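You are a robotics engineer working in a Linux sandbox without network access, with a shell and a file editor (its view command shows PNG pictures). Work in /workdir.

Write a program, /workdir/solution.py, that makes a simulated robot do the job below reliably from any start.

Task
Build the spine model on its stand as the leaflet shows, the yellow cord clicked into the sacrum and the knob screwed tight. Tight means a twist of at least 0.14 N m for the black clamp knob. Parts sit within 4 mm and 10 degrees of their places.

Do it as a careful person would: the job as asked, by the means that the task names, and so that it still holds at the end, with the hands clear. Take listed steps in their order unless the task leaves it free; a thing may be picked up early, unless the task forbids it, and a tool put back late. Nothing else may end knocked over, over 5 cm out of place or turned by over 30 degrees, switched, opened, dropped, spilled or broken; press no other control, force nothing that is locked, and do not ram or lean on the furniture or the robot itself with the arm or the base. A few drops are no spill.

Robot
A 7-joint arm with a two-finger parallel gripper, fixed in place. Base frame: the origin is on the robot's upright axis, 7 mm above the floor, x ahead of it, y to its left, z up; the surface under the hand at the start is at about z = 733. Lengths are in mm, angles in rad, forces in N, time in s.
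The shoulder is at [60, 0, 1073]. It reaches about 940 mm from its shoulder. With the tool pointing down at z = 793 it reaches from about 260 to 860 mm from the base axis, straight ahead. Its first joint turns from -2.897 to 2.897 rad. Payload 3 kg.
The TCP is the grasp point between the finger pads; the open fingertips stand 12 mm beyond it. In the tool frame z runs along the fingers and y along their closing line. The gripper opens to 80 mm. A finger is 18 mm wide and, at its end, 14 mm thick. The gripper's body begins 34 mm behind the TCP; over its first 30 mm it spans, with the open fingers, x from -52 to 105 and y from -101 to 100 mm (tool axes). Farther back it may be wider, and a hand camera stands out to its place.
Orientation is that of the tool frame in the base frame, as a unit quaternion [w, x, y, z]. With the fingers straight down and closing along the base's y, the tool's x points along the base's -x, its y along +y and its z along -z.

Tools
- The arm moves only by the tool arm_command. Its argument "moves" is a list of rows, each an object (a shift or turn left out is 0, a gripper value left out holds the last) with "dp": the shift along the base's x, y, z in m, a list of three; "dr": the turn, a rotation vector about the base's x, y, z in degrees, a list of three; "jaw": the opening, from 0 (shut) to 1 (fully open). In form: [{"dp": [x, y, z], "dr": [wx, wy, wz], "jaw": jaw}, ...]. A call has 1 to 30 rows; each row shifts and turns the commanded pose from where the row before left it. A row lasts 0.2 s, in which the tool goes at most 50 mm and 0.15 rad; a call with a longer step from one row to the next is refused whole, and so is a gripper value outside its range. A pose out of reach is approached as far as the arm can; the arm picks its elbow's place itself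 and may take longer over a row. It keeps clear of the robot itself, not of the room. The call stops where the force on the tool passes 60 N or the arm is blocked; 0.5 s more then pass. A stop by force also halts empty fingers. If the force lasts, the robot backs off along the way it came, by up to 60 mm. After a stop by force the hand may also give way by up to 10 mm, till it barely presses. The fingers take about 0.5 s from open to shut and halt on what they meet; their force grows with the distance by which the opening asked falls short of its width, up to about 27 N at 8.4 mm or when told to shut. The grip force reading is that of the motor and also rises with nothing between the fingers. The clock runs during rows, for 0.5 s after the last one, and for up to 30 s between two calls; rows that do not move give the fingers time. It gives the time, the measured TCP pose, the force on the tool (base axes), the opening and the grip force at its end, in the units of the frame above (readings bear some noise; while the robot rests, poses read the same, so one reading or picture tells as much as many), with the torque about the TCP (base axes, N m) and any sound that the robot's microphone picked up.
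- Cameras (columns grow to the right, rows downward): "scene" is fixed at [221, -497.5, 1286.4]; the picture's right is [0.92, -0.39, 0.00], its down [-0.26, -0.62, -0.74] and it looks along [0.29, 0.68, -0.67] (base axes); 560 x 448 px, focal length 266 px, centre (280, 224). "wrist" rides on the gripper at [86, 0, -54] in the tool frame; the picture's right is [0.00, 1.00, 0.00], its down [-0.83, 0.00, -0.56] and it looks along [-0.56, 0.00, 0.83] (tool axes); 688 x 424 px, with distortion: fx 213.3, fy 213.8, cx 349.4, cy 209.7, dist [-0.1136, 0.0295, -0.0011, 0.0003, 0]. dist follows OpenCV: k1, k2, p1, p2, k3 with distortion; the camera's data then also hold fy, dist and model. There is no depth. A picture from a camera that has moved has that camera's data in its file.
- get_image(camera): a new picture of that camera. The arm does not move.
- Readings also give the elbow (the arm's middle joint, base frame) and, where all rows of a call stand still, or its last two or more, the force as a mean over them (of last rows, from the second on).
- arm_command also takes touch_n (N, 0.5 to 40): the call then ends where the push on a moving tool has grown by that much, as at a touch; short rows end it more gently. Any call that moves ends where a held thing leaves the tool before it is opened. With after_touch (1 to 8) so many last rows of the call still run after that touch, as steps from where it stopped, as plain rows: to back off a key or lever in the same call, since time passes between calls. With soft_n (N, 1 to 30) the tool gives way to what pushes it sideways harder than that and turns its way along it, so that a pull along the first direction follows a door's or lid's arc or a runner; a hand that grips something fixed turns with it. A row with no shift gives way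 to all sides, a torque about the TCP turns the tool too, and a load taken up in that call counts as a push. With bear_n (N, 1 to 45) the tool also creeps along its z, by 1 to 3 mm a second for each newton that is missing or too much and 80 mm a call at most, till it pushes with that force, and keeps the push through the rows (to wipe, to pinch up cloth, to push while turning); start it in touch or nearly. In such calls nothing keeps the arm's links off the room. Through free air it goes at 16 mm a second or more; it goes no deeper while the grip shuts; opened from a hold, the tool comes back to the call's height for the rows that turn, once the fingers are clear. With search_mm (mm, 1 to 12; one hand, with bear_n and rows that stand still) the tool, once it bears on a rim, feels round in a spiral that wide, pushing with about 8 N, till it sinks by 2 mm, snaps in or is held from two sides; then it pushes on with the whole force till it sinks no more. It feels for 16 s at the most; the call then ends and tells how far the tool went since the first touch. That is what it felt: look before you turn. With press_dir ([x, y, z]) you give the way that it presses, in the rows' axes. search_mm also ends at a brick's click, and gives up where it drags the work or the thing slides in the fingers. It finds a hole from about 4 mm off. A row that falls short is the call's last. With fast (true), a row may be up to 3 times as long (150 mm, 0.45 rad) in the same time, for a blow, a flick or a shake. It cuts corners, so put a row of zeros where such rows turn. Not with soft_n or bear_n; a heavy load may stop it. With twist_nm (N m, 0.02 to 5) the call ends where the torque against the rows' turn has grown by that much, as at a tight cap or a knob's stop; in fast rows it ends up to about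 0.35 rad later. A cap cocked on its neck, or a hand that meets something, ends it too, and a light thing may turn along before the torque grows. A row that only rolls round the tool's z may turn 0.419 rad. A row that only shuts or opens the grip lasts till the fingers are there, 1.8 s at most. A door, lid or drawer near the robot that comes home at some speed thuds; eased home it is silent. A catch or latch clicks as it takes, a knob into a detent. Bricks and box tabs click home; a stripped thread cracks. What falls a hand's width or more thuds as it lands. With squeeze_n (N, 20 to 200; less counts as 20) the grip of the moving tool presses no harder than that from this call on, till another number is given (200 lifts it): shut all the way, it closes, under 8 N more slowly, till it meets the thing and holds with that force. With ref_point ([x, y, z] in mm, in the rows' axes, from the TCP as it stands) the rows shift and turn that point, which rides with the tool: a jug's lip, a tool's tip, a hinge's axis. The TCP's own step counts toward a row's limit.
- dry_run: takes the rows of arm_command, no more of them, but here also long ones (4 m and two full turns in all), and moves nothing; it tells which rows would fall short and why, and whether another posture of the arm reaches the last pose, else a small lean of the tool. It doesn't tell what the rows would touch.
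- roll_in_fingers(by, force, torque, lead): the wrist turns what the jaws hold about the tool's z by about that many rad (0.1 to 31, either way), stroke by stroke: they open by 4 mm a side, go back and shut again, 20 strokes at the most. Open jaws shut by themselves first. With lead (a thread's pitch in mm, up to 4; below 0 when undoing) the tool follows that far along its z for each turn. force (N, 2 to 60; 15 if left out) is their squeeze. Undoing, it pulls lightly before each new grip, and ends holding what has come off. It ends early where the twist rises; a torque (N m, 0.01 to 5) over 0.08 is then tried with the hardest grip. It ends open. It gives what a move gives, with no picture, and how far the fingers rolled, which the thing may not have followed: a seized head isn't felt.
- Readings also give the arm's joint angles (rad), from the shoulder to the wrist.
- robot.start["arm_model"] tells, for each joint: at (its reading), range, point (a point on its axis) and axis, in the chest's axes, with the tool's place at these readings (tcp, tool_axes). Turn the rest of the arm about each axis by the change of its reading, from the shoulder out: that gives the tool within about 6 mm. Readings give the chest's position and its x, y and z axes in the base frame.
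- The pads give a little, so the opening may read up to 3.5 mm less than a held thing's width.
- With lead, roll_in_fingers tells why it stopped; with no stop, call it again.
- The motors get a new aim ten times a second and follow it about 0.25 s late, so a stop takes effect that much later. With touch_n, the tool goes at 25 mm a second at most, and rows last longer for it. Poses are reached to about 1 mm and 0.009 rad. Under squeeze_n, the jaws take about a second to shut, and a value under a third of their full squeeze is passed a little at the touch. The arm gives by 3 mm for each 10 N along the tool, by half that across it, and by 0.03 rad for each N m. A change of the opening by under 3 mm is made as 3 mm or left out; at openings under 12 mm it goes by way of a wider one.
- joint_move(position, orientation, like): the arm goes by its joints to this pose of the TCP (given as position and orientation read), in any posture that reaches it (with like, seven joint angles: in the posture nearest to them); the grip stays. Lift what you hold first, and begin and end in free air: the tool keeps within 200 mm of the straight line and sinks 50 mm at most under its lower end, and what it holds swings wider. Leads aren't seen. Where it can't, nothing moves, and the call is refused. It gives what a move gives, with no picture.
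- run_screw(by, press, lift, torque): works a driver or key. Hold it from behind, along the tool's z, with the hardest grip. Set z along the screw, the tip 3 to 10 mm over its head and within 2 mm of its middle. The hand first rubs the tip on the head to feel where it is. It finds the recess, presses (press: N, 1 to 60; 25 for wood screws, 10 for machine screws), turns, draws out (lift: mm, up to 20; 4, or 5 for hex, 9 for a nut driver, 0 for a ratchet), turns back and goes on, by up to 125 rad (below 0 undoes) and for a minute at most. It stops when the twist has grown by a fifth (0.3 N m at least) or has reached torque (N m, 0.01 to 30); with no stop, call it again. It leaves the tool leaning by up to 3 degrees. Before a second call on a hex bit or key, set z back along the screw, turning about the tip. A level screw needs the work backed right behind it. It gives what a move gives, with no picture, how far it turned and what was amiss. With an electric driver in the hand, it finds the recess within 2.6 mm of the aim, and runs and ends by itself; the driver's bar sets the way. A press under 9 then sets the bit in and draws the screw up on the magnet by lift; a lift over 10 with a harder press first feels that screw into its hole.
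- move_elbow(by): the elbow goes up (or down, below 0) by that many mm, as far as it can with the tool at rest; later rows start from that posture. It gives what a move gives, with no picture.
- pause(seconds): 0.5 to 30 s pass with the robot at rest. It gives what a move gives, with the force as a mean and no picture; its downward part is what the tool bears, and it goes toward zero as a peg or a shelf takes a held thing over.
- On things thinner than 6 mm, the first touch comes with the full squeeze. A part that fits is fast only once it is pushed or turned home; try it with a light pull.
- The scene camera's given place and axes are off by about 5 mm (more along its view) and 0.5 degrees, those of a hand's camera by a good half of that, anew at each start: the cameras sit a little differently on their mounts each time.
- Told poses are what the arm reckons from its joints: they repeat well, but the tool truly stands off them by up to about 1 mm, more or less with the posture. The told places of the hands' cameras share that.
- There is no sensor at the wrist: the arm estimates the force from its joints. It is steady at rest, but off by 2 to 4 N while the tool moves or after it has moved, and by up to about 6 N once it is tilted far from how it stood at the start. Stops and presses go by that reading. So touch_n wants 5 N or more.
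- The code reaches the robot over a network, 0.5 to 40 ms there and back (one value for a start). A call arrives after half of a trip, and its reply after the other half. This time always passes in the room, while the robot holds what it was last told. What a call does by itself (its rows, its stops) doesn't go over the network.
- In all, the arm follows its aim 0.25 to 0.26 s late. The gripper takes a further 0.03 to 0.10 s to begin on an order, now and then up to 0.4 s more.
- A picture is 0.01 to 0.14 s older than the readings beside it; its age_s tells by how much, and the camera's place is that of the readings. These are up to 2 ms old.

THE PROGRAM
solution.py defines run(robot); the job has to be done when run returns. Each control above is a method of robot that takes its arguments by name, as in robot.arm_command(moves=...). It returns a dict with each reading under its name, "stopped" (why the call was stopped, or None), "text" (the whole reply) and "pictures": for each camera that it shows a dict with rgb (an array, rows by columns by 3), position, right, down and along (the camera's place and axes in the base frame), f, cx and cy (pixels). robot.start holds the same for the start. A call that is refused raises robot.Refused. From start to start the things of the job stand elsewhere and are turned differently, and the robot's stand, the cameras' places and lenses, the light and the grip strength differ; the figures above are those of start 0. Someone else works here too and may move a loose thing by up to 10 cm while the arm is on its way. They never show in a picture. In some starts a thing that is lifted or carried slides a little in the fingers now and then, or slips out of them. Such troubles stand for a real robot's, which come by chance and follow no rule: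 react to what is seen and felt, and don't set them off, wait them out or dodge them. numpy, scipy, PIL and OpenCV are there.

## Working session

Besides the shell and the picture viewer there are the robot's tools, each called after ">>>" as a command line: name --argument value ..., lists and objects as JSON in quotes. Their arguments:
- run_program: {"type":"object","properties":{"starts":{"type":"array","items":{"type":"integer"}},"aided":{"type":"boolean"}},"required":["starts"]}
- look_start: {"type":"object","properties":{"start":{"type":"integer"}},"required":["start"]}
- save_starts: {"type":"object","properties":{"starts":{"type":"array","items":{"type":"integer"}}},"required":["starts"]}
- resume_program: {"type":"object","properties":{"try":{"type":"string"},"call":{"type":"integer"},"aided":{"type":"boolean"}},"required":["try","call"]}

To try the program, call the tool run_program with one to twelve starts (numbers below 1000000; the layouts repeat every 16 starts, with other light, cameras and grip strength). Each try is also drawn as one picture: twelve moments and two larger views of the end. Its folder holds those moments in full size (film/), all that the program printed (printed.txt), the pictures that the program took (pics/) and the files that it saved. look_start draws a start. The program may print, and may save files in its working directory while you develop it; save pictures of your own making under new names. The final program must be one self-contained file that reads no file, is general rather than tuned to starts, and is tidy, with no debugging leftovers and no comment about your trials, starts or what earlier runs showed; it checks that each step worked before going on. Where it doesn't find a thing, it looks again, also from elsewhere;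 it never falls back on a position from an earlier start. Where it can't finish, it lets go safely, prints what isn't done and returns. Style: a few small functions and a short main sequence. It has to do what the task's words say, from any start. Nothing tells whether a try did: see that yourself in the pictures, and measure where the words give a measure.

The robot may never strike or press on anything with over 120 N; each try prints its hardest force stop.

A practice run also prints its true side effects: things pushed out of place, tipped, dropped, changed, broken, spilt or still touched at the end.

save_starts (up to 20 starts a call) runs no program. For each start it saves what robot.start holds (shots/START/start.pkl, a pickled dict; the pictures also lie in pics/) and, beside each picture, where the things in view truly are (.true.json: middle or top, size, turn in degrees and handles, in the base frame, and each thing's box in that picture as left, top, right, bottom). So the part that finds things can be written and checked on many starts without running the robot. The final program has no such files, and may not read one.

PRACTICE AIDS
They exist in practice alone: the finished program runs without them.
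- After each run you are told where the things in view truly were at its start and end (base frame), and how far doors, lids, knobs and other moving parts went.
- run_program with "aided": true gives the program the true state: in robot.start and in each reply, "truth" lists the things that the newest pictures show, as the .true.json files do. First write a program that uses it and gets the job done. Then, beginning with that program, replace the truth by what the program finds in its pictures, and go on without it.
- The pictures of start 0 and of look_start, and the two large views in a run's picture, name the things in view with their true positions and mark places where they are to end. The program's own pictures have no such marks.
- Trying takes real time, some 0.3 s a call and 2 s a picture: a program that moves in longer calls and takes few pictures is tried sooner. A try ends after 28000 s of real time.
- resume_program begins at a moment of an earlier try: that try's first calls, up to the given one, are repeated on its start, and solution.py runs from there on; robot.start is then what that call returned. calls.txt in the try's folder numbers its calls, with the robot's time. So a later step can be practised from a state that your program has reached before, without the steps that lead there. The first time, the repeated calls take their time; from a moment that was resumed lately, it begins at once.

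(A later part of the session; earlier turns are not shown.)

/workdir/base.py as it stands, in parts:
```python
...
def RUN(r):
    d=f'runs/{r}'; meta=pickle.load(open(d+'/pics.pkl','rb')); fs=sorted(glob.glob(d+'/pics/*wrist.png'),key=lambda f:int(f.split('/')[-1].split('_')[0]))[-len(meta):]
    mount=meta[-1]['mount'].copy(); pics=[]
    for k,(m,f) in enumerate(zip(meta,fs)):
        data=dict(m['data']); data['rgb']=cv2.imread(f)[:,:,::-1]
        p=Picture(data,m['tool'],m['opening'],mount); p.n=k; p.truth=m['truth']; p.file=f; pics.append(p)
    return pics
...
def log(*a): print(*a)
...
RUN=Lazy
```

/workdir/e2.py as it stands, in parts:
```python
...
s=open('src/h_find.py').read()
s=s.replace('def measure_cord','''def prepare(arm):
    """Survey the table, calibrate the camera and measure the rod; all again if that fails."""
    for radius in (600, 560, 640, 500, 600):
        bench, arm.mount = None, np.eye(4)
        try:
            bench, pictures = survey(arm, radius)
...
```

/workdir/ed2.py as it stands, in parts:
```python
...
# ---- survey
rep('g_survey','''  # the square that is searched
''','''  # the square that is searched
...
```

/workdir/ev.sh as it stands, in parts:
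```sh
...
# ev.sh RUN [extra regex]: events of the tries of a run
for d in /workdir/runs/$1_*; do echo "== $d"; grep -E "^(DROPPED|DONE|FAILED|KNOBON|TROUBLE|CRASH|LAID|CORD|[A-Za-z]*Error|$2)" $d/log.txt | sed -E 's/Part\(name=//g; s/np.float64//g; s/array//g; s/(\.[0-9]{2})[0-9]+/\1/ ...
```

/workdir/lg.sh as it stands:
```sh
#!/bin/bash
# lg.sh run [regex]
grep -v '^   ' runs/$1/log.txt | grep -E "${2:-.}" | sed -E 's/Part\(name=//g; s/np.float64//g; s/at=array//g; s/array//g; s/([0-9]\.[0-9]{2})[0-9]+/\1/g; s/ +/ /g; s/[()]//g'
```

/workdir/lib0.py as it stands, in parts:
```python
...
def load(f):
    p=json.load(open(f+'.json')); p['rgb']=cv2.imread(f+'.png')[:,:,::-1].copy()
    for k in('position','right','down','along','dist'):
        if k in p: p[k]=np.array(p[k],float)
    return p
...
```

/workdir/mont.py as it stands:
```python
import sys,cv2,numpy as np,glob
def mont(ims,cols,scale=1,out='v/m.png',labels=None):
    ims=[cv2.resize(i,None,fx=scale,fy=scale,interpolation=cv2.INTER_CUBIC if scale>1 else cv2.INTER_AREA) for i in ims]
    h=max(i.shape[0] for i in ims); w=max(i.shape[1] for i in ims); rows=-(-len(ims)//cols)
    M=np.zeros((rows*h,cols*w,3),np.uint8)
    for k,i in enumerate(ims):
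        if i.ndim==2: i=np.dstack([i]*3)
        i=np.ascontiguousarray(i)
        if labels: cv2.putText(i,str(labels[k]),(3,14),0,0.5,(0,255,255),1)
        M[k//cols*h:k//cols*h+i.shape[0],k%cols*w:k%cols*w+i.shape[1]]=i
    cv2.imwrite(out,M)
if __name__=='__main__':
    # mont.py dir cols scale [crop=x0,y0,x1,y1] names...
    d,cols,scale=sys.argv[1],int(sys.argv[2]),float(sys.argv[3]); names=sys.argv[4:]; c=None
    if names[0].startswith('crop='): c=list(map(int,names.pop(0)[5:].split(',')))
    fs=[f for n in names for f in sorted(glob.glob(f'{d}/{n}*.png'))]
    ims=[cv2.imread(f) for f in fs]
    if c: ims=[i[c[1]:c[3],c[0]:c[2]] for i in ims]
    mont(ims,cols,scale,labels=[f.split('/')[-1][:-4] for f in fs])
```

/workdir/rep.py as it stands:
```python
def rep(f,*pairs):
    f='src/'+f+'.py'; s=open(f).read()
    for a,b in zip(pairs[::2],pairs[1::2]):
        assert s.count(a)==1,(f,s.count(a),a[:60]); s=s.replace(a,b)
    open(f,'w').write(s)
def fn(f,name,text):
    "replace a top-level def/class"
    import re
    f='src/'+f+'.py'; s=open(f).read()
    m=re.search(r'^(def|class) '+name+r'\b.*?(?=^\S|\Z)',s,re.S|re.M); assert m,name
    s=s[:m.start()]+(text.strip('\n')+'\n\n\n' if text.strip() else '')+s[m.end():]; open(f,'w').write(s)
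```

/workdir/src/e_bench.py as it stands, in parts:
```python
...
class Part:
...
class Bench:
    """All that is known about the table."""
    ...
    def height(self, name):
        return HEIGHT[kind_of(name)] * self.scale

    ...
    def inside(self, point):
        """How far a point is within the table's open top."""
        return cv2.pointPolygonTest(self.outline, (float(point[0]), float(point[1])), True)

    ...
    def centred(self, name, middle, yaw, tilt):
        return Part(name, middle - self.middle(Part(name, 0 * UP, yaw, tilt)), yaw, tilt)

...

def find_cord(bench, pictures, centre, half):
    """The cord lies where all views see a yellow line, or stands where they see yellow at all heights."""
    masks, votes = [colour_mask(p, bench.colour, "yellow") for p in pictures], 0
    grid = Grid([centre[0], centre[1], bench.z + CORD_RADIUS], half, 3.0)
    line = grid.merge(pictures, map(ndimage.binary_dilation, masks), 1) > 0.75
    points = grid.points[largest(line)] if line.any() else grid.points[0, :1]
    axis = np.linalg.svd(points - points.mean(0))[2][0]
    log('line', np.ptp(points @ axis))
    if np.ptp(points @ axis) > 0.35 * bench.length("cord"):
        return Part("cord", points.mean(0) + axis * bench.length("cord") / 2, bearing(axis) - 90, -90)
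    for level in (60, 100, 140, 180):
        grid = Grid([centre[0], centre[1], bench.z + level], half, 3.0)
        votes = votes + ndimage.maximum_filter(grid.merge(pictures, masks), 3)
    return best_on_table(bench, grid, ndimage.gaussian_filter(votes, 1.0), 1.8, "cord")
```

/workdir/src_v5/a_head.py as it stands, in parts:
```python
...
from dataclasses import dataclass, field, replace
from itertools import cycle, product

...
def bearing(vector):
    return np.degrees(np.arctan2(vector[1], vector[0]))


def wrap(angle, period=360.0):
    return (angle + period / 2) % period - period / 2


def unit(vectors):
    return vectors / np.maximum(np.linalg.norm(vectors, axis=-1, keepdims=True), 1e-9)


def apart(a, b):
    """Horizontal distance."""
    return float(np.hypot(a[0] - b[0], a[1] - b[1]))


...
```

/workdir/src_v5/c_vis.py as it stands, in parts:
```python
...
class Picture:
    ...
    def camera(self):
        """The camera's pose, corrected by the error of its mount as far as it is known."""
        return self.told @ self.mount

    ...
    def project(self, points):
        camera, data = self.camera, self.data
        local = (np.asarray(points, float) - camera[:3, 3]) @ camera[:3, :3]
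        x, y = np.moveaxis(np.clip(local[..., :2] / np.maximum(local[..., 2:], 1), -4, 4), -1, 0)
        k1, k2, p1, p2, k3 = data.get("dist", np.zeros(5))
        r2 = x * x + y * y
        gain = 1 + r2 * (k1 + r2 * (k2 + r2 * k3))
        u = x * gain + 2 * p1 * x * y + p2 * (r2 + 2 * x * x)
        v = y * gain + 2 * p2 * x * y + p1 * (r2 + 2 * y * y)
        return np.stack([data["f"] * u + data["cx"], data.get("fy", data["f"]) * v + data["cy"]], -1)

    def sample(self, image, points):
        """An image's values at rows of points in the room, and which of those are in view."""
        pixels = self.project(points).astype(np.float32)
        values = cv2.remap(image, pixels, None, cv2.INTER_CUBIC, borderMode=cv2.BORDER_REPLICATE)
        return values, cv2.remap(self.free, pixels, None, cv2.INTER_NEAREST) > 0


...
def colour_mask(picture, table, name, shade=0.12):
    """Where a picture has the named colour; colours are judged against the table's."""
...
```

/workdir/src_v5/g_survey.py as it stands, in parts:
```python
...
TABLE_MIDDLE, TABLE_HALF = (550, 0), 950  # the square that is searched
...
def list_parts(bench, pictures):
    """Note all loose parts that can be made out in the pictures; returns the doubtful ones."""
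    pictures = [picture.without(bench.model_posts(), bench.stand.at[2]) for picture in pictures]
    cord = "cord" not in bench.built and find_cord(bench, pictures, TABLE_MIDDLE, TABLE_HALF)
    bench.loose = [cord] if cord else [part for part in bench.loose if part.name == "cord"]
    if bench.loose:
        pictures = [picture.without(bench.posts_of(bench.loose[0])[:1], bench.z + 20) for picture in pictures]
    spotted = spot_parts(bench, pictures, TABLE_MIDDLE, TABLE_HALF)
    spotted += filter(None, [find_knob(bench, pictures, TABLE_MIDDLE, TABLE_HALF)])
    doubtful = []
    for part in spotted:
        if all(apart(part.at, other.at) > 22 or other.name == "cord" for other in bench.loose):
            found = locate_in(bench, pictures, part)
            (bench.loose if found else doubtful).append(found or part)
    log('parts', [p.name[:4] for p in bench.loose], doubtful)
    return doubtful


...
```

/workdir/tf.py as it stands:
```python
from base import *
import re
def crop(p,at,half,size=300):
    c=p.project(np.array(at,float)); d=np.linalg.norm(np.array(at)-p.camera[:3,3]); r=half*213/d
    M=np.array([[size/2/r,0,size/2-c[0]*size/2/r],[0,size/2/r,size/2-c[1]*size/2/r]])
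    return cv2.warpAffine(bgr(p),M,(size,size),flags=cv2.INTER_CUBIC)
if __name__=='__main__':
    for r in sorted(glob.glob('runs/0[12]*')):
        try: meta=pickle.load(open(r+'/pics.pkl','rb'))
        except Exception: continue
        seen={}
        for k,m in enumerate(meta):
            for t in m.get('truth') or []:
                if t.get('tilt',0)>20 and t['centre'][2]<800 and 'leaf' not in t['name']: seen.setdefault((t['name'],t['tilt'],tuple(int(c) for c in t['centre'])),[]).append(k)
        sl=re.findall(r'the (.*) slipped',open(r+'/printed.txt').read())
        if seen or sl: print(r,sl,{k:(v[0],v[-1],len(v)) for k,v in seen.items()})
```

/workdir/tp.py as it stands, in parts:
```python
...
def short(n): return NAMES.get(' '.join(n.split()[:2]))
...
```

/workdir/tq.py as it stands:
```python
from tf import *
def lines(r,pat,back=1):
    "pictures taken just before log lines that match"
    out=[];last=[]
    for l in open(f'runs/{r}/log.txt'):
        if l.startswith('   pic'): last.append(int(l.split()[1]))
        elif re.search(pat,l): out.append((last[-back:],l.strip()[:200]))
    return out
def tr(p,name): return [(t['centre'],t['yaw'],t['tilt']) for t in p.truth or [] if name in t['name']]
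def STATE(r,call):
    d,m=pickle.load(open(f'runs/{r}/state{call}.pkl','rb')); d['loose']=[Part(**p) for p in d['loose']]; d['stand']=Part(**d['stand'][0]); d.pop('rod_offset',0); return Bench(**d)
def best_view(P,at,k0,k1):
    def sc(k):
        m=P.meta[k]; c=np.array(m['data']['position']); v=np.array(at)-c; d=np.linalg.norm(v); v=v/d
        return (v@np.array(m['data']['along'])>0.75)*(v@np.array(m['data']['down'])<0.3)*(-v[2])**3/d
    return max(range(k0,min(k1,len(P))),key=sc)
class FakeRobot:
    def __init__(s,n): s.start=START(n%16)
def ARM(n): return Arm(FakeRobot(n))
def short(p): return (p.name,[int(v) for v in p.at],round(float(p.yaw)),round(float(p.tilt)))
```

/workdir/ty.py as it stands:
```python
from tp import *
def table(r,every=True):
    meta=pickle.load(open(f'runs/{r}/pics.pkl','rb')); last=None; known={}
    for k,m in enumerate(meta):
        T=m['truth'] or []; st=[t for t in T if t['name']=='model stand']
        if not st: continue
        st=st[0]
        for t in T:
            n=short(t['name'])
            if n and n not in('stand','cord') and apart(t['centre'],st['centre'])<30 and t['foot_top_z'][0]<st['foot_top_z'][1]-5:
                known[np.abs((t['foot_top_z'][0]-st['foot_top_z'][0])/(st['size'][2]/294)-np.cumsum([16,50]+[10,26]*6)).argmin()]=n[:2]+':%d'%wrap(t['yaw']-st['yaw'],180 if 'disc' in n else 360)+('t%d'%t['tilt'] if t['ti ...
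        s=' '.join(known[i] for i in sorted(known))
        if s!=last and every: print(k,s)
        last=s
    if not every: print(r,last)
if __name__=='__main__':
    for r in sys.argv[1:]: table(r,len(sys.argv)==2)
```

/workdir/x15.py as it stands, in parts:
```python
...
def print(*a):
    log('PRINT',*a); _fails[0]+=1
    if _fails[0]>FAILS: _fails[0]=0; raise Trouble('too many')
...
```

View /workdir/v/m.png

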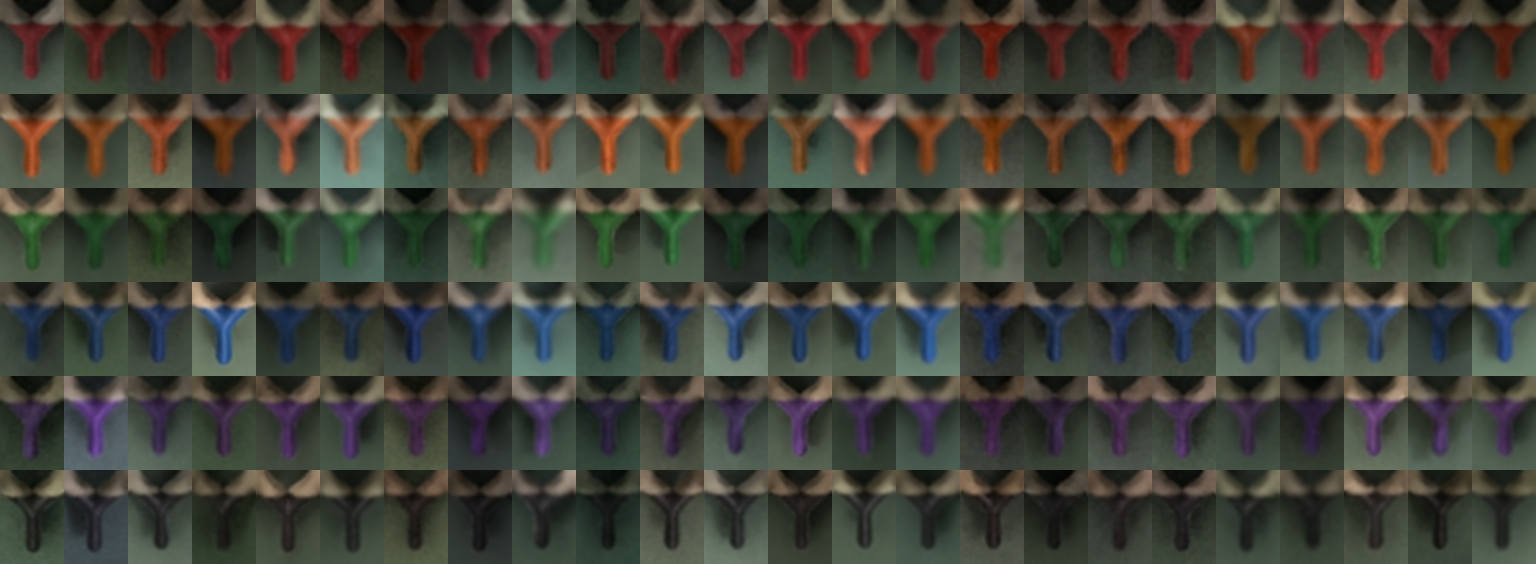

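```bash
cd /workdir && cat > tz7.py <<'E'
from tq import *
ims=[]
for r,name in (('029_start92','cord'),('029_start94','purple')):
    P=RUN(r); k0=lines(r,'TROUBLE')[0][0][0]
    T=[t for m in P.meta[k0+1:k0+30] for t in m['truth'] if name in t['name']]; print(T[0],T[-1]['centre'])
    at=np.array(T[-1]['centre'])
    k=best_view(P,at,k0,k0+60); ims+=[crop(P[k],at,150 if name=='cord' else 90,400),crop(P[k0+2],at,150 if name=='cord' else 90,400),crop(P[k0+4],at,150 if name=='cord' else 90,400)]; print(k0,k)
mont(ims,3)
E
python3 tz7.py; for s in 92 94; do ./lg.sh 029_start$s "^(look_at|TROUBLE|parts|letters|lying|line|cord)" | grep -m1 -A14 TROUBLE | cut -c1-200; done; grep -m1 -B12 TROUBLE runs/029_start92/log.txt | sed -E "s/q \[.*\] //; s/\([0-9]+\) //" | cut -c1-170
```

```text
{'name': 'yellow spinal cord rod', 'centre': [657.0, -171.0, 782.0], 'size': [10.0, 10.0, 223.0], 'yaw': 21.0, 'tilt': 75, 'foot_top_z': [748.0, 816.0]} [657.0, -171.0, 782.0]
32 60
{'name': 'purple tipped vertebra', 'centre': [363.0, 481.0, 784.0], 'size': [74.0, 80.0, 32.0], 'yaw': -156.0, 'tilt': 90, 'foot_top_z': [733.0, 834.0]} [363.0, 481.0, 784.0]
129 151
TROUBLE the cord slipped out of the fingers
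line 72.12
parts ['cord', 'L2', 'T12', 'L3', 'L4', 'L1', 'L5', 'grey', 'grey', 'grey', 'grey', 'red ', 'knob'] []
line 49.47
parts ['cord', 'L2', 'T12', 'L3', 'L4', 'L1', 'L5', 'grey', 'grey', 'grey', 'grey', 'red ', 'knob'] []
line 40.00
parts ['cord', 'L2', 'T12', 'L3', 'L4', 'L1', 'L5', 'grey', 'grey', 'grey', 'grey', 'red ', 'knob'] []
cord [637. -87. 973.72] [629.98 -95.04 973.47] [1.18 0.54] 0.30
look_at 'cord', [637. , -87. , 973.72], yaw=0.0, tilt=0.0 None
line 74.18
parts ['cord', 'L2', 'T12', 'L3', 'L4', 'L1', 'L5', 'grey', 'grey', 'grey', 'grey', 'red ', 'knob'] []
line 52.39
parts ['cord', 'L2', 'T12', 'L3', 'L4', 'L1', 'L5', 'grey', 'grey', 'grey', 'grey', 'red ', 'knob'] []
line 42.26
parts ['cord', 'L2', 'T12', 'L3', 'L4', 'L1', 'L5', 'grey', 'grey', 'grey', 'grey', 'red ', 'knob'] []
TROUBLE the L1 slipped out of the fingers
parts ['T12', 'grey', 'knob'] []
parts ['T12', 'grey', 'knob'] []
parts ['T12', 'grey', 'knob'] []
letters 0.82
look_at 'T12', [442.39, 593.47, 772.06], yaw=243.54, tilt=0.0 'T12', [441.47, 593.43, 772.06], yaw=244.40, tilt=0.0
parts ['T12', 'grey', 'knob'] []
parts ['T12', 'grey', 'knob'] []
parts ['T12', 'grey', 'knob'] []
letters 0.82
look_at 'T12', [443.91, 594.02, 772.06], yaw=241.92, tilt=0.0 'T12', [441.85, 593.37, 772.06], yaw=243.86, tilt=0.0
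parts ['T12', 'grey', 'knob'] ['vertebra', [763.69, 487.54, 772.06], yaw=0.0, tilt=0.0]
parts ['T12', 'grey', 'knob'] []
parts ['T12', 'grey', 'knob'] []
letters 0.81
   > 125 201.3 [723.9, -293.3, 958.4] F [1.6, 0.5, -1.1] Mz 0.08 w 34.0 
   > 126 202.0 [723.0, -292.7, 957.2] F [0.7, 0.4, 1.1] Mz 0.06 w 34.0 
   > 127 202.7 [722.6, -293.7, 956.4] F [1.1, 0.0, 1.2] Mz 0.06 w 34.0 
   > 128 203.4 [723.1, -292.8, 957.5] F [2.3, 0.4, -0.6] Mz 0.06 w 34.0 
   > 129 204.1 [723.6, -294.3, 957.5] F [1.3, 0.6, -0.6] Mz 0.11 w 34.0 
   > 130 204.8 [722.9, -292.6, 957.7] F [1.3, -1.1, -1.4] Mz 0.12 w 34.0 
   > 131 205.5 [722.6, -293.8, 957.6] F [2.0, -0.4, -3.1] Mz 0.11 w 34.0 
   > 132 206.4 [722.7, -293.8, 957.6] F [2.1, -0.3, -3.1] Mz 0.12 w 9.5 
grip cord 9.5 9.726871164962857 [ -0.    -0.49 -14.37] 0
   pic 32
   > 134 208.2 [723.1, -294.1, 1017.5] F [0.4, -0.1, -2.5] Mz 0.05 w 9.5 
   > 135 209.8 [685.1, -276.3, 1202.2] F [1.1, 0.2, 0.0] Mz 0.07 w 0.0 {'heard': 'thud', 'stopped in row 5': 'the held thing left the tool; the commanded pose is now the 
TROUBLE the cord slipped out of the fingers
```

View /workdir/v/m.png

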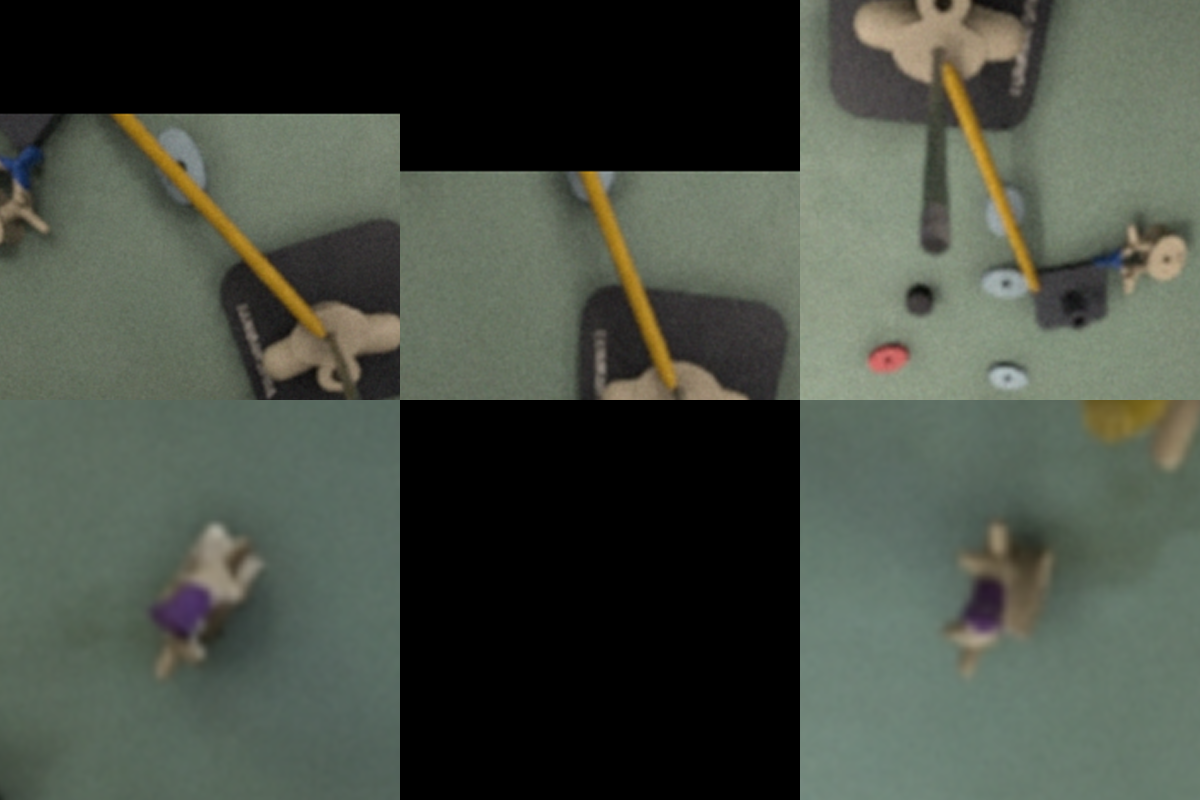

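```bash
cd /workdir && ./lg.sh 029_start82 "^(look_at|TROUBLE|grip|down|STEP)" | grep -m1 -B4 -A12 "out of reach" | cut -c1-150; for s in 80 82 83 84 86 90 91 94 95; do echo -n "$s: "; grep -E "^(real|askew)" runs/029_start$s/log.txt | sed -E 's/real.*gap (-?[0-9]+).*/| g\1/; s/askew (grey |red )?//; s/ [0-9.]+ \[.*//; s/disc/d/' | tr '\n' ' '; echo; done; python3 ty.py 029_start82 | sed 's/ kn:.*//' | awk '{k=$1; $1=""; if($0!=l) print k,$0; l=$0}' | sed -n '5,16p' | cut -c1-100;  python3 ty.py 029_start90 | sed 's/ kn:.*//; s/ sa.*T1/ T1/' | awk '{k=$1; $1=""; if($0!=l) print k,$0; l=$0}' | grep T1 | tr '\n' ' '
```

```text
look_at 'L3', [655.73, 73.13, 771.08], yaw=166.09, tilt=0.0 'L3', [656.23, 72.54, 771.08], yaw=166.51, tilt=0.0
grip L3 47.0 48.84 [-0. -0.68 -1.88] 0
STEP 8 call 449
look_at 'grey disc', [885.71, 237.79, 754.8 ], yaw=84.38, tilt=0.0 'grey disc', [886.43, 238.7 , 754.8 ], yaw=93.19, tilt=0.0
TROUBLE the grey disc is out of reach
STEP 8 call 453
look_at 'grey disc', [882.81, 238.75, 754.8 ], yaw=100.51, tilt=0.0 'grey disc', [886.28, 238.86, 754.8 ], yaw=91.77, tilt=0.0
grip grey disc 34.3 35.65 [ 5.59 -2.26 6.7 ] 50
down 'grey disc', [708.62, 45.35, 754.8 ], yaw=181.77, tilt=0.0
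STEP 8 call 503
look_at 'grey disc', [708.62, 45.35, 754.8 ], yaw=181.77, tilt=0.0 'grey disc', [708.98, 46.25, 754.8 ], yaw=3.18, tilt=0.0
grip grey disc 47.3 48.23 [-0. 0.27 4.8 ] 0
STEP 9 call 542
look_at 'L2', [801.46, 148.82, 771.08], yaw=62.31, tilt=0.0 'L2', [801.01, 149.43, 771.08], yaw=63.92, tilt=0.0
grip L2 44.5 46.19 [ 0. -0.5 -1.18] 0
STEP 10 call 592
look_at 'grey disc', [789.97, -93.46, 754.8 ], yaw=65.31, tilt=0.0 'grey disc', [790.17, -92.28, 754.8 ], yaw=64.52, tilt=0.0
80: | g-0 | g6 d 2.8 | g3 L5 10.7 L5 -1.4 | g5 d 0.1 | g2 L4 -1.4 | g3 d 18.1 d 1.9 | g1 L3 7.3 L3 1.2 | g4 d 3.9 | g0 L2 -10.6 L2 1.2 | g4 d -3.2 L1 1.4 d -1.0 T12 0.5 
82: | g-0 | g3 d 4.4 | g0 L5 -1.8 | g3 d 2.6 | g2 L4 6.7 L4 0.8 | g4 d 2.4 | g0 L3 -2.4 | g5 d -2.0 | g0 L2 -0.5 | g5 d -3.5 L1 -0.2 d -0.2 T12 -0.0 
83: | g1 | g4 d 3.1 | g1 L5 -0.1 | g4 d -0.3 | g1 L4 -6.5 L4 -1.2 | g5 d -3.1 | g1 L3 -1.1 | g4 d -5.2 | g1 L2 0.1 | g5 d 3.9 L1 1.6 d 3.4 T12 0.3 
84: | g0 | g59 d -3.4 | g3 L5 1.2 | g2 d -0.8 | g1 L4 2.7 | g4 d -3.2 | g1 L3 2.1 | g5 d -0.6 | g1 L2 -4.7 | g5 d -3.3 L1 -0.2 d 4.9 T12 -47.9 
86: | g-0 | g4 d -0.6 | g1 L5 -0.5 | g4 d 0.4 | g1 L4 5.9 | g4 d -3.7 | g0 L3 0.4 | g5 d -2.2 | g0 L2 2.8 | g5 d 3.6 L1 -1.6 d -0.1 T12 0.4 
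90: | g0 | g4 d -5.9 | g1 L5 -1.2 | g7 d -0.5 | g0 L4 -2.7 | g5 d -5.5 | g1 L3 -0.8 | g5 d -3.9 | g1 L2 -4.4 | g4 d -0.0 L1 -5.6 d -3.5 T12 -5.0 
91: | g1 | g7 d 1.7 | g1 L5 4.2 | g4 d -2.6 | g2 L4 9.2 L4 1.2 | g5 d 14.3 d -0.6 | g0 L3 -6.8 L3 -0.3 | g4 d -9.0 d -4.3 L2 -3.7 d -1.7 L1 2.4 d 1.6 T12 2.2 
94: | g2 | g4 d 0.7 | g0 L5 1.9 | g3 d -6.4 d -1.3 | g1 L4 2.2 | g3 d 2.0 | g1 L3 1.9 | g5 d -1.9 | g1 L2 7.4 L2 0.0 | g3 d 4.2 
95: | g0 | g5 d -1.6 | g1 L5 -5.0 | g4 d -0.5 | g1 L4 6.0 | g5 d -6.3 d -0.0 | g0 L3 -8.8 L3 -0.5 | g6 d -18.2 d 1.1 | g2 L2 7.2 L2 -1.0 | g4 d -0.1 L1 2.2 d 1.7 T12 -4.2 
70  sa:0 gr:2 L5:0 re:1 L4:5
75  sa:0 gr:2 L5:0 re:1 L4:-2
83  sa:0 gr:2 L5:0 re:1 L4:-2 gr:2
96  sa:0 gr:2 L5:0 re:0 L4:0 gr:-6 L3:-2
120  sa:0 gr:2 L5:0 re:0 L4:0 gr:-6 L3:-2 gr:-3
129  sa:0 gr:2 L5:-1 re:0 L4:0 gr:-6 L3:-2 gr:-3 L2:0
138  sa:0 gr:2 L5:-1 re:0 L4:0 gr:-6 L3:-2 gr:-3 L2:0 gr:-4
147  sa:0 gr:2 L5:-1 re:0 L4:0 gr:-6 L3:-2 gr:-3 L2:0 gr:-4 L1:1
168  sa:0 gr:2 L5:-1 re:0 L4:0 gr:-6 L3:-2 gr:-3 L2:0 gr:-4 L1:1 gr:1
177  sa:0 gr:2 L5:-1 re:0 L4:0 gr:-6 L3:-2 gr:-3 L2:0 gr:-4 L1:1 gr:1 T1:1
192  sa:0 gr:-1 L5:-6 re:-5 L4:-5 gr:-16 L3:-6 gr:-6 L2:-5 gr:-9 L1:0 gr:2 T1:-6
151  T1:-5 195  T1:8 223  T1:9 
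```

```bash
cd /workdir && f(){ awk "/^grip $2/{p=1} p&&/^feed/{q=1} q{print} q&&/^seated/{exit}" runs/$1/log.txt | sed -E "s/q \[[^]]*\] //; s/\([0-9]+\) //" | cut -c1-120; }; f 029_start90 L5; f 029_start82 L3; cat > tdrift.py <<'E'
from tp import *
def drift(r):
    meta=pickle.load(open(f'runs/{r}/pics.pkl','rb')); known={}; out=[]
    for k,m in enumerate(meta):
        T=m['truth'] or []; st=[t for t in T if t['name']=='model stand']
        if not st: continue
        st=st[0]; now={}
        for t in T:
            n=short(t['name'])
            if n and n not in('stand','cord','knob') and apart(t['centre'],st['centre'])<30 and t['foot_top_z'][0]<st['foot_top_z'][1]-5:
                e=(t['foot_top_z'][0]-st['foot_top_z'][0])/(st['size'][2]/294)-np.cumsum([16,50]+[10,26]*6); i=np.abs(e).argmin()
                now[i]=n[:2],wrap(t['yaw']-st['yaw'],180 if 'disc' in n else 360)
        top=max([*now,*known,0])
        for i,(n,y) in now.items():
            if i in known and i<top and abs(y-known[i])>3: out.append('%d:%s%d(top%d)%+d'%(k,n,i,top,y-known[i]))
            known[i]=y
    print(r,' '.join(out))
for r in sys.argv[1:]: drift(r)
E
python3 tdrift.py 021_start0 021_start5 024_start{1,7,8,13,15} 029_start{80,82,83,84,86,90,91,94,95}
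```

```text
feed L5 0.9 [-0.4, -1.0, 0.3] False
   > 198 315.6 [487.0, 124.0, 993.3] F [-0.5, -4.6, 2.8] Mz -0.2 w 47.8 
   > 199 316.3 [487.3, 123.7, 992.1] F [-2.7, -5.9, -0.2] Mz -0.27 w 47.8 
model [ True] [ 0.32  0.59  0.03  1.9  -0.17  1.52 -3.25] 10.882219314575195
   > 200 322.9 [486.9, 124.4, 845.1] F [1.2, -2.8, -1.5] Mz -0.27 w 47.8 
   > 201 323.8 [486.9, 124.2, 835.3] F [-1.8, -4.2, 0.5] Mz -0.08 w 47.8 
feed L5 1.3 [-1.8, -4.2, 0.5] False
real  [ True] [ 0.3   0.59  0.06  1.89 -0.18  1.53 -3.24] gap 1.0
   > 202 324.8 [486.9, 124.2, 835.3] F [-1.7, -4.1, 0.5] Mz -0.07 w 60.0 
seated L5
feed L3 -0.2 [0.5, 0.1, -0.4] False
   > 431 682.9 [613.3, 299.1, 1018.6] F [1.9, -6.7, 4.9] Mz -0.41 w 47.0 
   > 432 683.7 [613.4, 299.1, 1017.6] F [0.3, -4.9, -0.2] Mz -0.31 w 47.0 
model [ True] [ 1.42  0.74 -0.84  1.83 -0.41  0.97  2.  ] 10.644004821777344
   > 433 688.4 [613.3, 299.3, 917.8] F [3.7, -7.7, 1.8] Mz -0.14 w 47.0 
feed L3 0.5 [3.7, -7.7, 1.8] False
real  [ True] [ 1.49  0.81 -0.93  1.83 -0.32  0.95  1.94] gap 0.7
   > 434 689.8 [613.3, 299.3, 917.8] F [-1.2, -3.3, -0.8] Mz 0.01 w 59.0 
seated L3
021_start0 
021_start5 
024_start1 
024_start7 
024_start8 
024_start13 
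024_start15 
029_start80 
029_start82 96:gr5(top6)-8 192:L52(top12)-5 192:re3(top12)-5 192:L44(top12)-5 192:gr5(top12)-10 192:L36(top12)-4 192:L28(top12)-5 192:gr9(top12)-5
029_start83 
029_start84 
029_start86 
029_start90 48:gr1(top2)+11
029_start91 75:L52(top4)-5 75:re3(top4)-5 75:gr1(top4)-5 101:re3(top6)-8 101:L44(top6)-8 101:gr1(top6)-4 101:gr5(top6)-8
029_start94 
029_start95 
```

```bash
cd /workdir && python3 - <<'E'
from tq import *
P=RUN('029_start91')
for k in (74,75,100,101): print(k,[(t['name'][:9],int(t['yaw']),int(t['centre'][2])) for t in P.meta[k]['truth'] if t['centre'][2]>765 and 'leaf' not in t['name']])
E
awk '/^askew L3 -6.8/{p=1} p{print} p&&/^inspect/{exit}' runs/029_start91/log.txt | sed -E "s/q \[[^]]*\] //; s/\([0-9]+\) //" | cut -c1-120 | tail -11
```

```text
74 [('model sta', 169, 871), ('model sac', 169, 773), ('red tippe', 170, 819), ('red spina', -15, 834), ('orange ti', 178, 853), ('grey spin', 169, 800), ('yellow sp', 176, 876)]
75 [('model sta', 169, 871), ('model sac', 170, 773), ('red tippe', 165, 819), ('red spina', -20, 834), ('orange ti', 170, 853), ('grey spin', 164, 800), ('yellow sp', 176, 876)]
100 [('model sta', 168, 871), ('model sac', 169, 773), ('red tippe', 164, 819), ('red spina', -21, 833), ('orange ti', 170, 852), ('grey spin', 164, 800), ('green tip', 162, 886), ('grey spin', 168, 867), ('yellow sp', 175, 876)]
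101 [('model sta', 168, 871), ('model sac', 168, 773), ('red tippe', 161, 819), ('red spina', -29, 833), ('orange ti', 162, 852), ('grey spin', 160, 800), ('green tip', 169, 886), ('grey spin', 160, 867), ('yellow sp', 175, 876)]
   > 490 766.7 [640.8, 127.6, 1067.4] F [0.3, -0.1, -2.3] Mz -0.03 w 61.8 
   > 491 769.4 [642.9, 127.1, 912.5] F [-0.4, 1.1, -1.2] Mz -0.06 w 61.8 
   > 492 771.4 [641.0, 127.2, 891.9] F [-0.3, -1.0, 2.0] Mz 0.06 w 61.8 
   > 493 772.1 [641.5, 127.6, 892.3] F [0.7, -0.6, 0.2] Mz 0.0 w 61.8 
   > 494 772.9 [641.4, 126.9, 891.3] F [-0.2, -0.2, -0.7] Mz 0.03 w 61.8 
   > 495 773.6 [641.5, 126.8, 891.5] F [0.0, -0.3, -0.8] Mz 0.0 w 61.8 
   > 496 775.1 [641.1, 127.0, 892.4] F [0.6, 0.1, -2.1] Mz -0.09 w 42.9 
   > 497 776.4 [640.9, 127.4, 892.2] F [-0.2, -1.9, 3.0] Mz 0.17 w 42.9 
   > 498 777.4 [641.2, 127.3, 891.2] F [-0.4, -0.9, 0.9] Mz 0.27 w 60.8 
   > 499 779.7 [640.9, 127.3, 1067.6] F [1.9, -1.5, -1.1] Mz -0.02 w 60.8 
inspect L3
```

```bash
cd /workdir && python3 - <<'E'
from rep import *
rep('c_vis','''    def sample(self, image, points):''','''    def rays(self, mask):
        """Directions in the room of a few hundred of a mask's pixels."""
        data, pixels = self.data, np.argwhere(mask * self.free)[:, None, ::-1] * 1.0
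        if not len(pixels):
            return np.empty((0, 3))
        lens = np.array([[data["f"], 0, data["cx"]], [0, data["fy"], data["cy"]], [0, 0, 1]])
        flat = cv2.undistortPointsIter(pixels[::1 + len(pixels) // 900], lens, np.array(data["dist"]),
                                       None, None, (cv2.TERM_CRITERIA_COUNT, 30, 0))
        return unit(np.insert(flat[:, 0], 2, 1, axis=1) @ self.camera[:3, :3].T)

    def sample(self, image, points):''','data.get("dist", np.zeros(5))','data["dist"]','data.get("fy", data["f"])','data["fy"]')
fn('e_bench','find_cord','''
def yellow_points(bench, pictures):
    """Points over the table that nearly all views agree to be yellow."""
    masks = [colour_mask(picture, bench.colour, "yellow") for picture in pictures]
    levels, rows = bench.z + np.arange(0, 260, 2.5), [[[0, 0, 0]] * 104]
    for picture, mask in zip(pictures, masks):
        eye = picture.camera[:3, 3]
        rows += [eye + np.outer(levels - eye[2], ray / ray[2]) for ray in picture.rays(mask) if ray[2] < -0.3]
    points, votes, against = np.array(rows), 0, 0
    for picture, mask in zip(pictures, masks):
        yellow, seen = picture.sample(ndimage.binary_dilation(mask) * 1.0, points)
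        votes = votes + seen * yellow
        against = against + seen * (1 - yellow) * (np.linalg.norm(points - picture.camera[:3, 3], axis=-1) < 700)
    points = points[(votes > 2.5) & (against < votes / 3.5)]
    return points[[bench.inside(point) > -15 for point in points]]


def find_cord(bench, pictures):
    """The cord, upright in its holder or however it has fallen, as the longest yellow line; or None."""
    points, length = yellow_points(bench, pictures), bench.length("cord")

    def near_line(ends):
        return points[np.linalg.norm(np.cross(points - ends[0], unit(ends[1] - ends[0])), axis=1) < 12]

    def cover(ends):
        return len(np.unique(near_line(ends) @ unit(ends[1] - ends[0]) // 20)) * len(near_line(ends))

    if len(points) < 30:
        return None
    line = near_line(max(combinations(points[::len(points) // 24], 2), key=cover))
    for _ in range(3):
        middle, axis = line.mean(0), np.linalg.eigh(np.cov(line.T))[1][:, 2]
        line = near_line((middle, middle + axis))
        line = line[np.abs((line - middle) @ axis) < 0.7 * length]
    ends = np.percentile((line - middle) @ axis, (0.5, 99.5))
    middle, tilt = middle + axis * ends.mean(), -np.degrees(np.arccos(axis[2]))
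    log('line', len(points), len(line), np.ptp(ends), middle, tilt)
    if np.ptp(ends) < 0.45 * length:
        return None
    if abs(axis[2]) > 0.99:
        return Part("cord", np.append(middle[:2], bench.z + bench.height("cord")))
    return bench.centred("cord", middle, bearing(axis) - 90, tilt)
''')
rep('a_head','from itertools import cycle, product','from itertools import combinations, cycle, product')
rep('g_survey','find_cord(bench, pictures, TABLE_MIDDLE, TABLE_HALF)','find_cord(bench, pictures)')
E
cat > tz8.py <<'E'
from tq import *
import base; L=[]; base.log=lambda *a: L.append(a)
def B(r):
    d=pickle.load(open(f'runs/{r}/bench.pkl','rb')); b=Bench(d['colour'],d['z'],d['scale'],d['outline']); s=d['stand'][0]; b.stand=Part('stand',s['at'],s['yaw']); b.tip=d['tip']; return b
def test(r,ks,ident=False,quiet=False):
    P=RUN(r); b=B(r)
    if ident: P.mount=np.eye(4)
    pics=[P[k] for k in ks]; t=time.time(); c=find_cord(b,pics); T=[x for p in pics for x in tr(p,'cord')]
    e=(b.middle(c)-T[-1][0]) if c and T else None
    if not quiet or c is None or c.tilt or (e is not None and np.hypot(*e[:2])>8): print(r,ks[0],len(ks),c and round(c.tilt),e,T and T[-1][2],L and L[-1][1:4],round(time.time()-t,1))
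if __name__=='__main__':
    for r in sorted(glob.glob('runs/016*')+glob.glob('runs/02[49]*')):
        r=r[5:]; ks=lines(r,'^(parts|felt)',20)[0][0]; test(r,ks,True,True)
    test('029_start92',lines('029_start92','^line',7)[1][0])
    for r in ('026_start10','026_start5','026_start13','027_start0','027_start5','027_start13','028_start0','028_start5','028_start13'):
        X=lines(r,'^(parts|DROPPED cord)',7); i=[j for j,x in enumerate(X) if 'DROPPED' in x[1]]
        if i: test(r,X[i[0]+1][0])
E
python3 tz8.py
```

```text
029_start92 37 7 -71 [ 2.17 -5.04 -1.23] 75 (37528, 22753, np.float64(216.21208578101118)) 1.3
026_start10 552 7 -90 None [] (12743, 12641, np.float64(188.72354581992641)) 0.7
026_start5 49 7 -97 [ 0.07 -1.88 -1.49] 98 (40899, 30842, np.float64(233.38749715525478)) 1.5
028_start0 66 7 -90 [ 0.44 -0.63  3.06] 90 (20379, 20082, np.float64(224.74429402815127)) 1.0
028_start5 50 7 -90 [10.65  1.1   1.1 ] 90 (20673, 20673, np.float64(213.56418569071292)) 1.0
028_start13 77 7 -90 [ 0.51 -2.21  1.71] 90 (18794, 18780, np.float64(216.48622934021193)) 0.9
```

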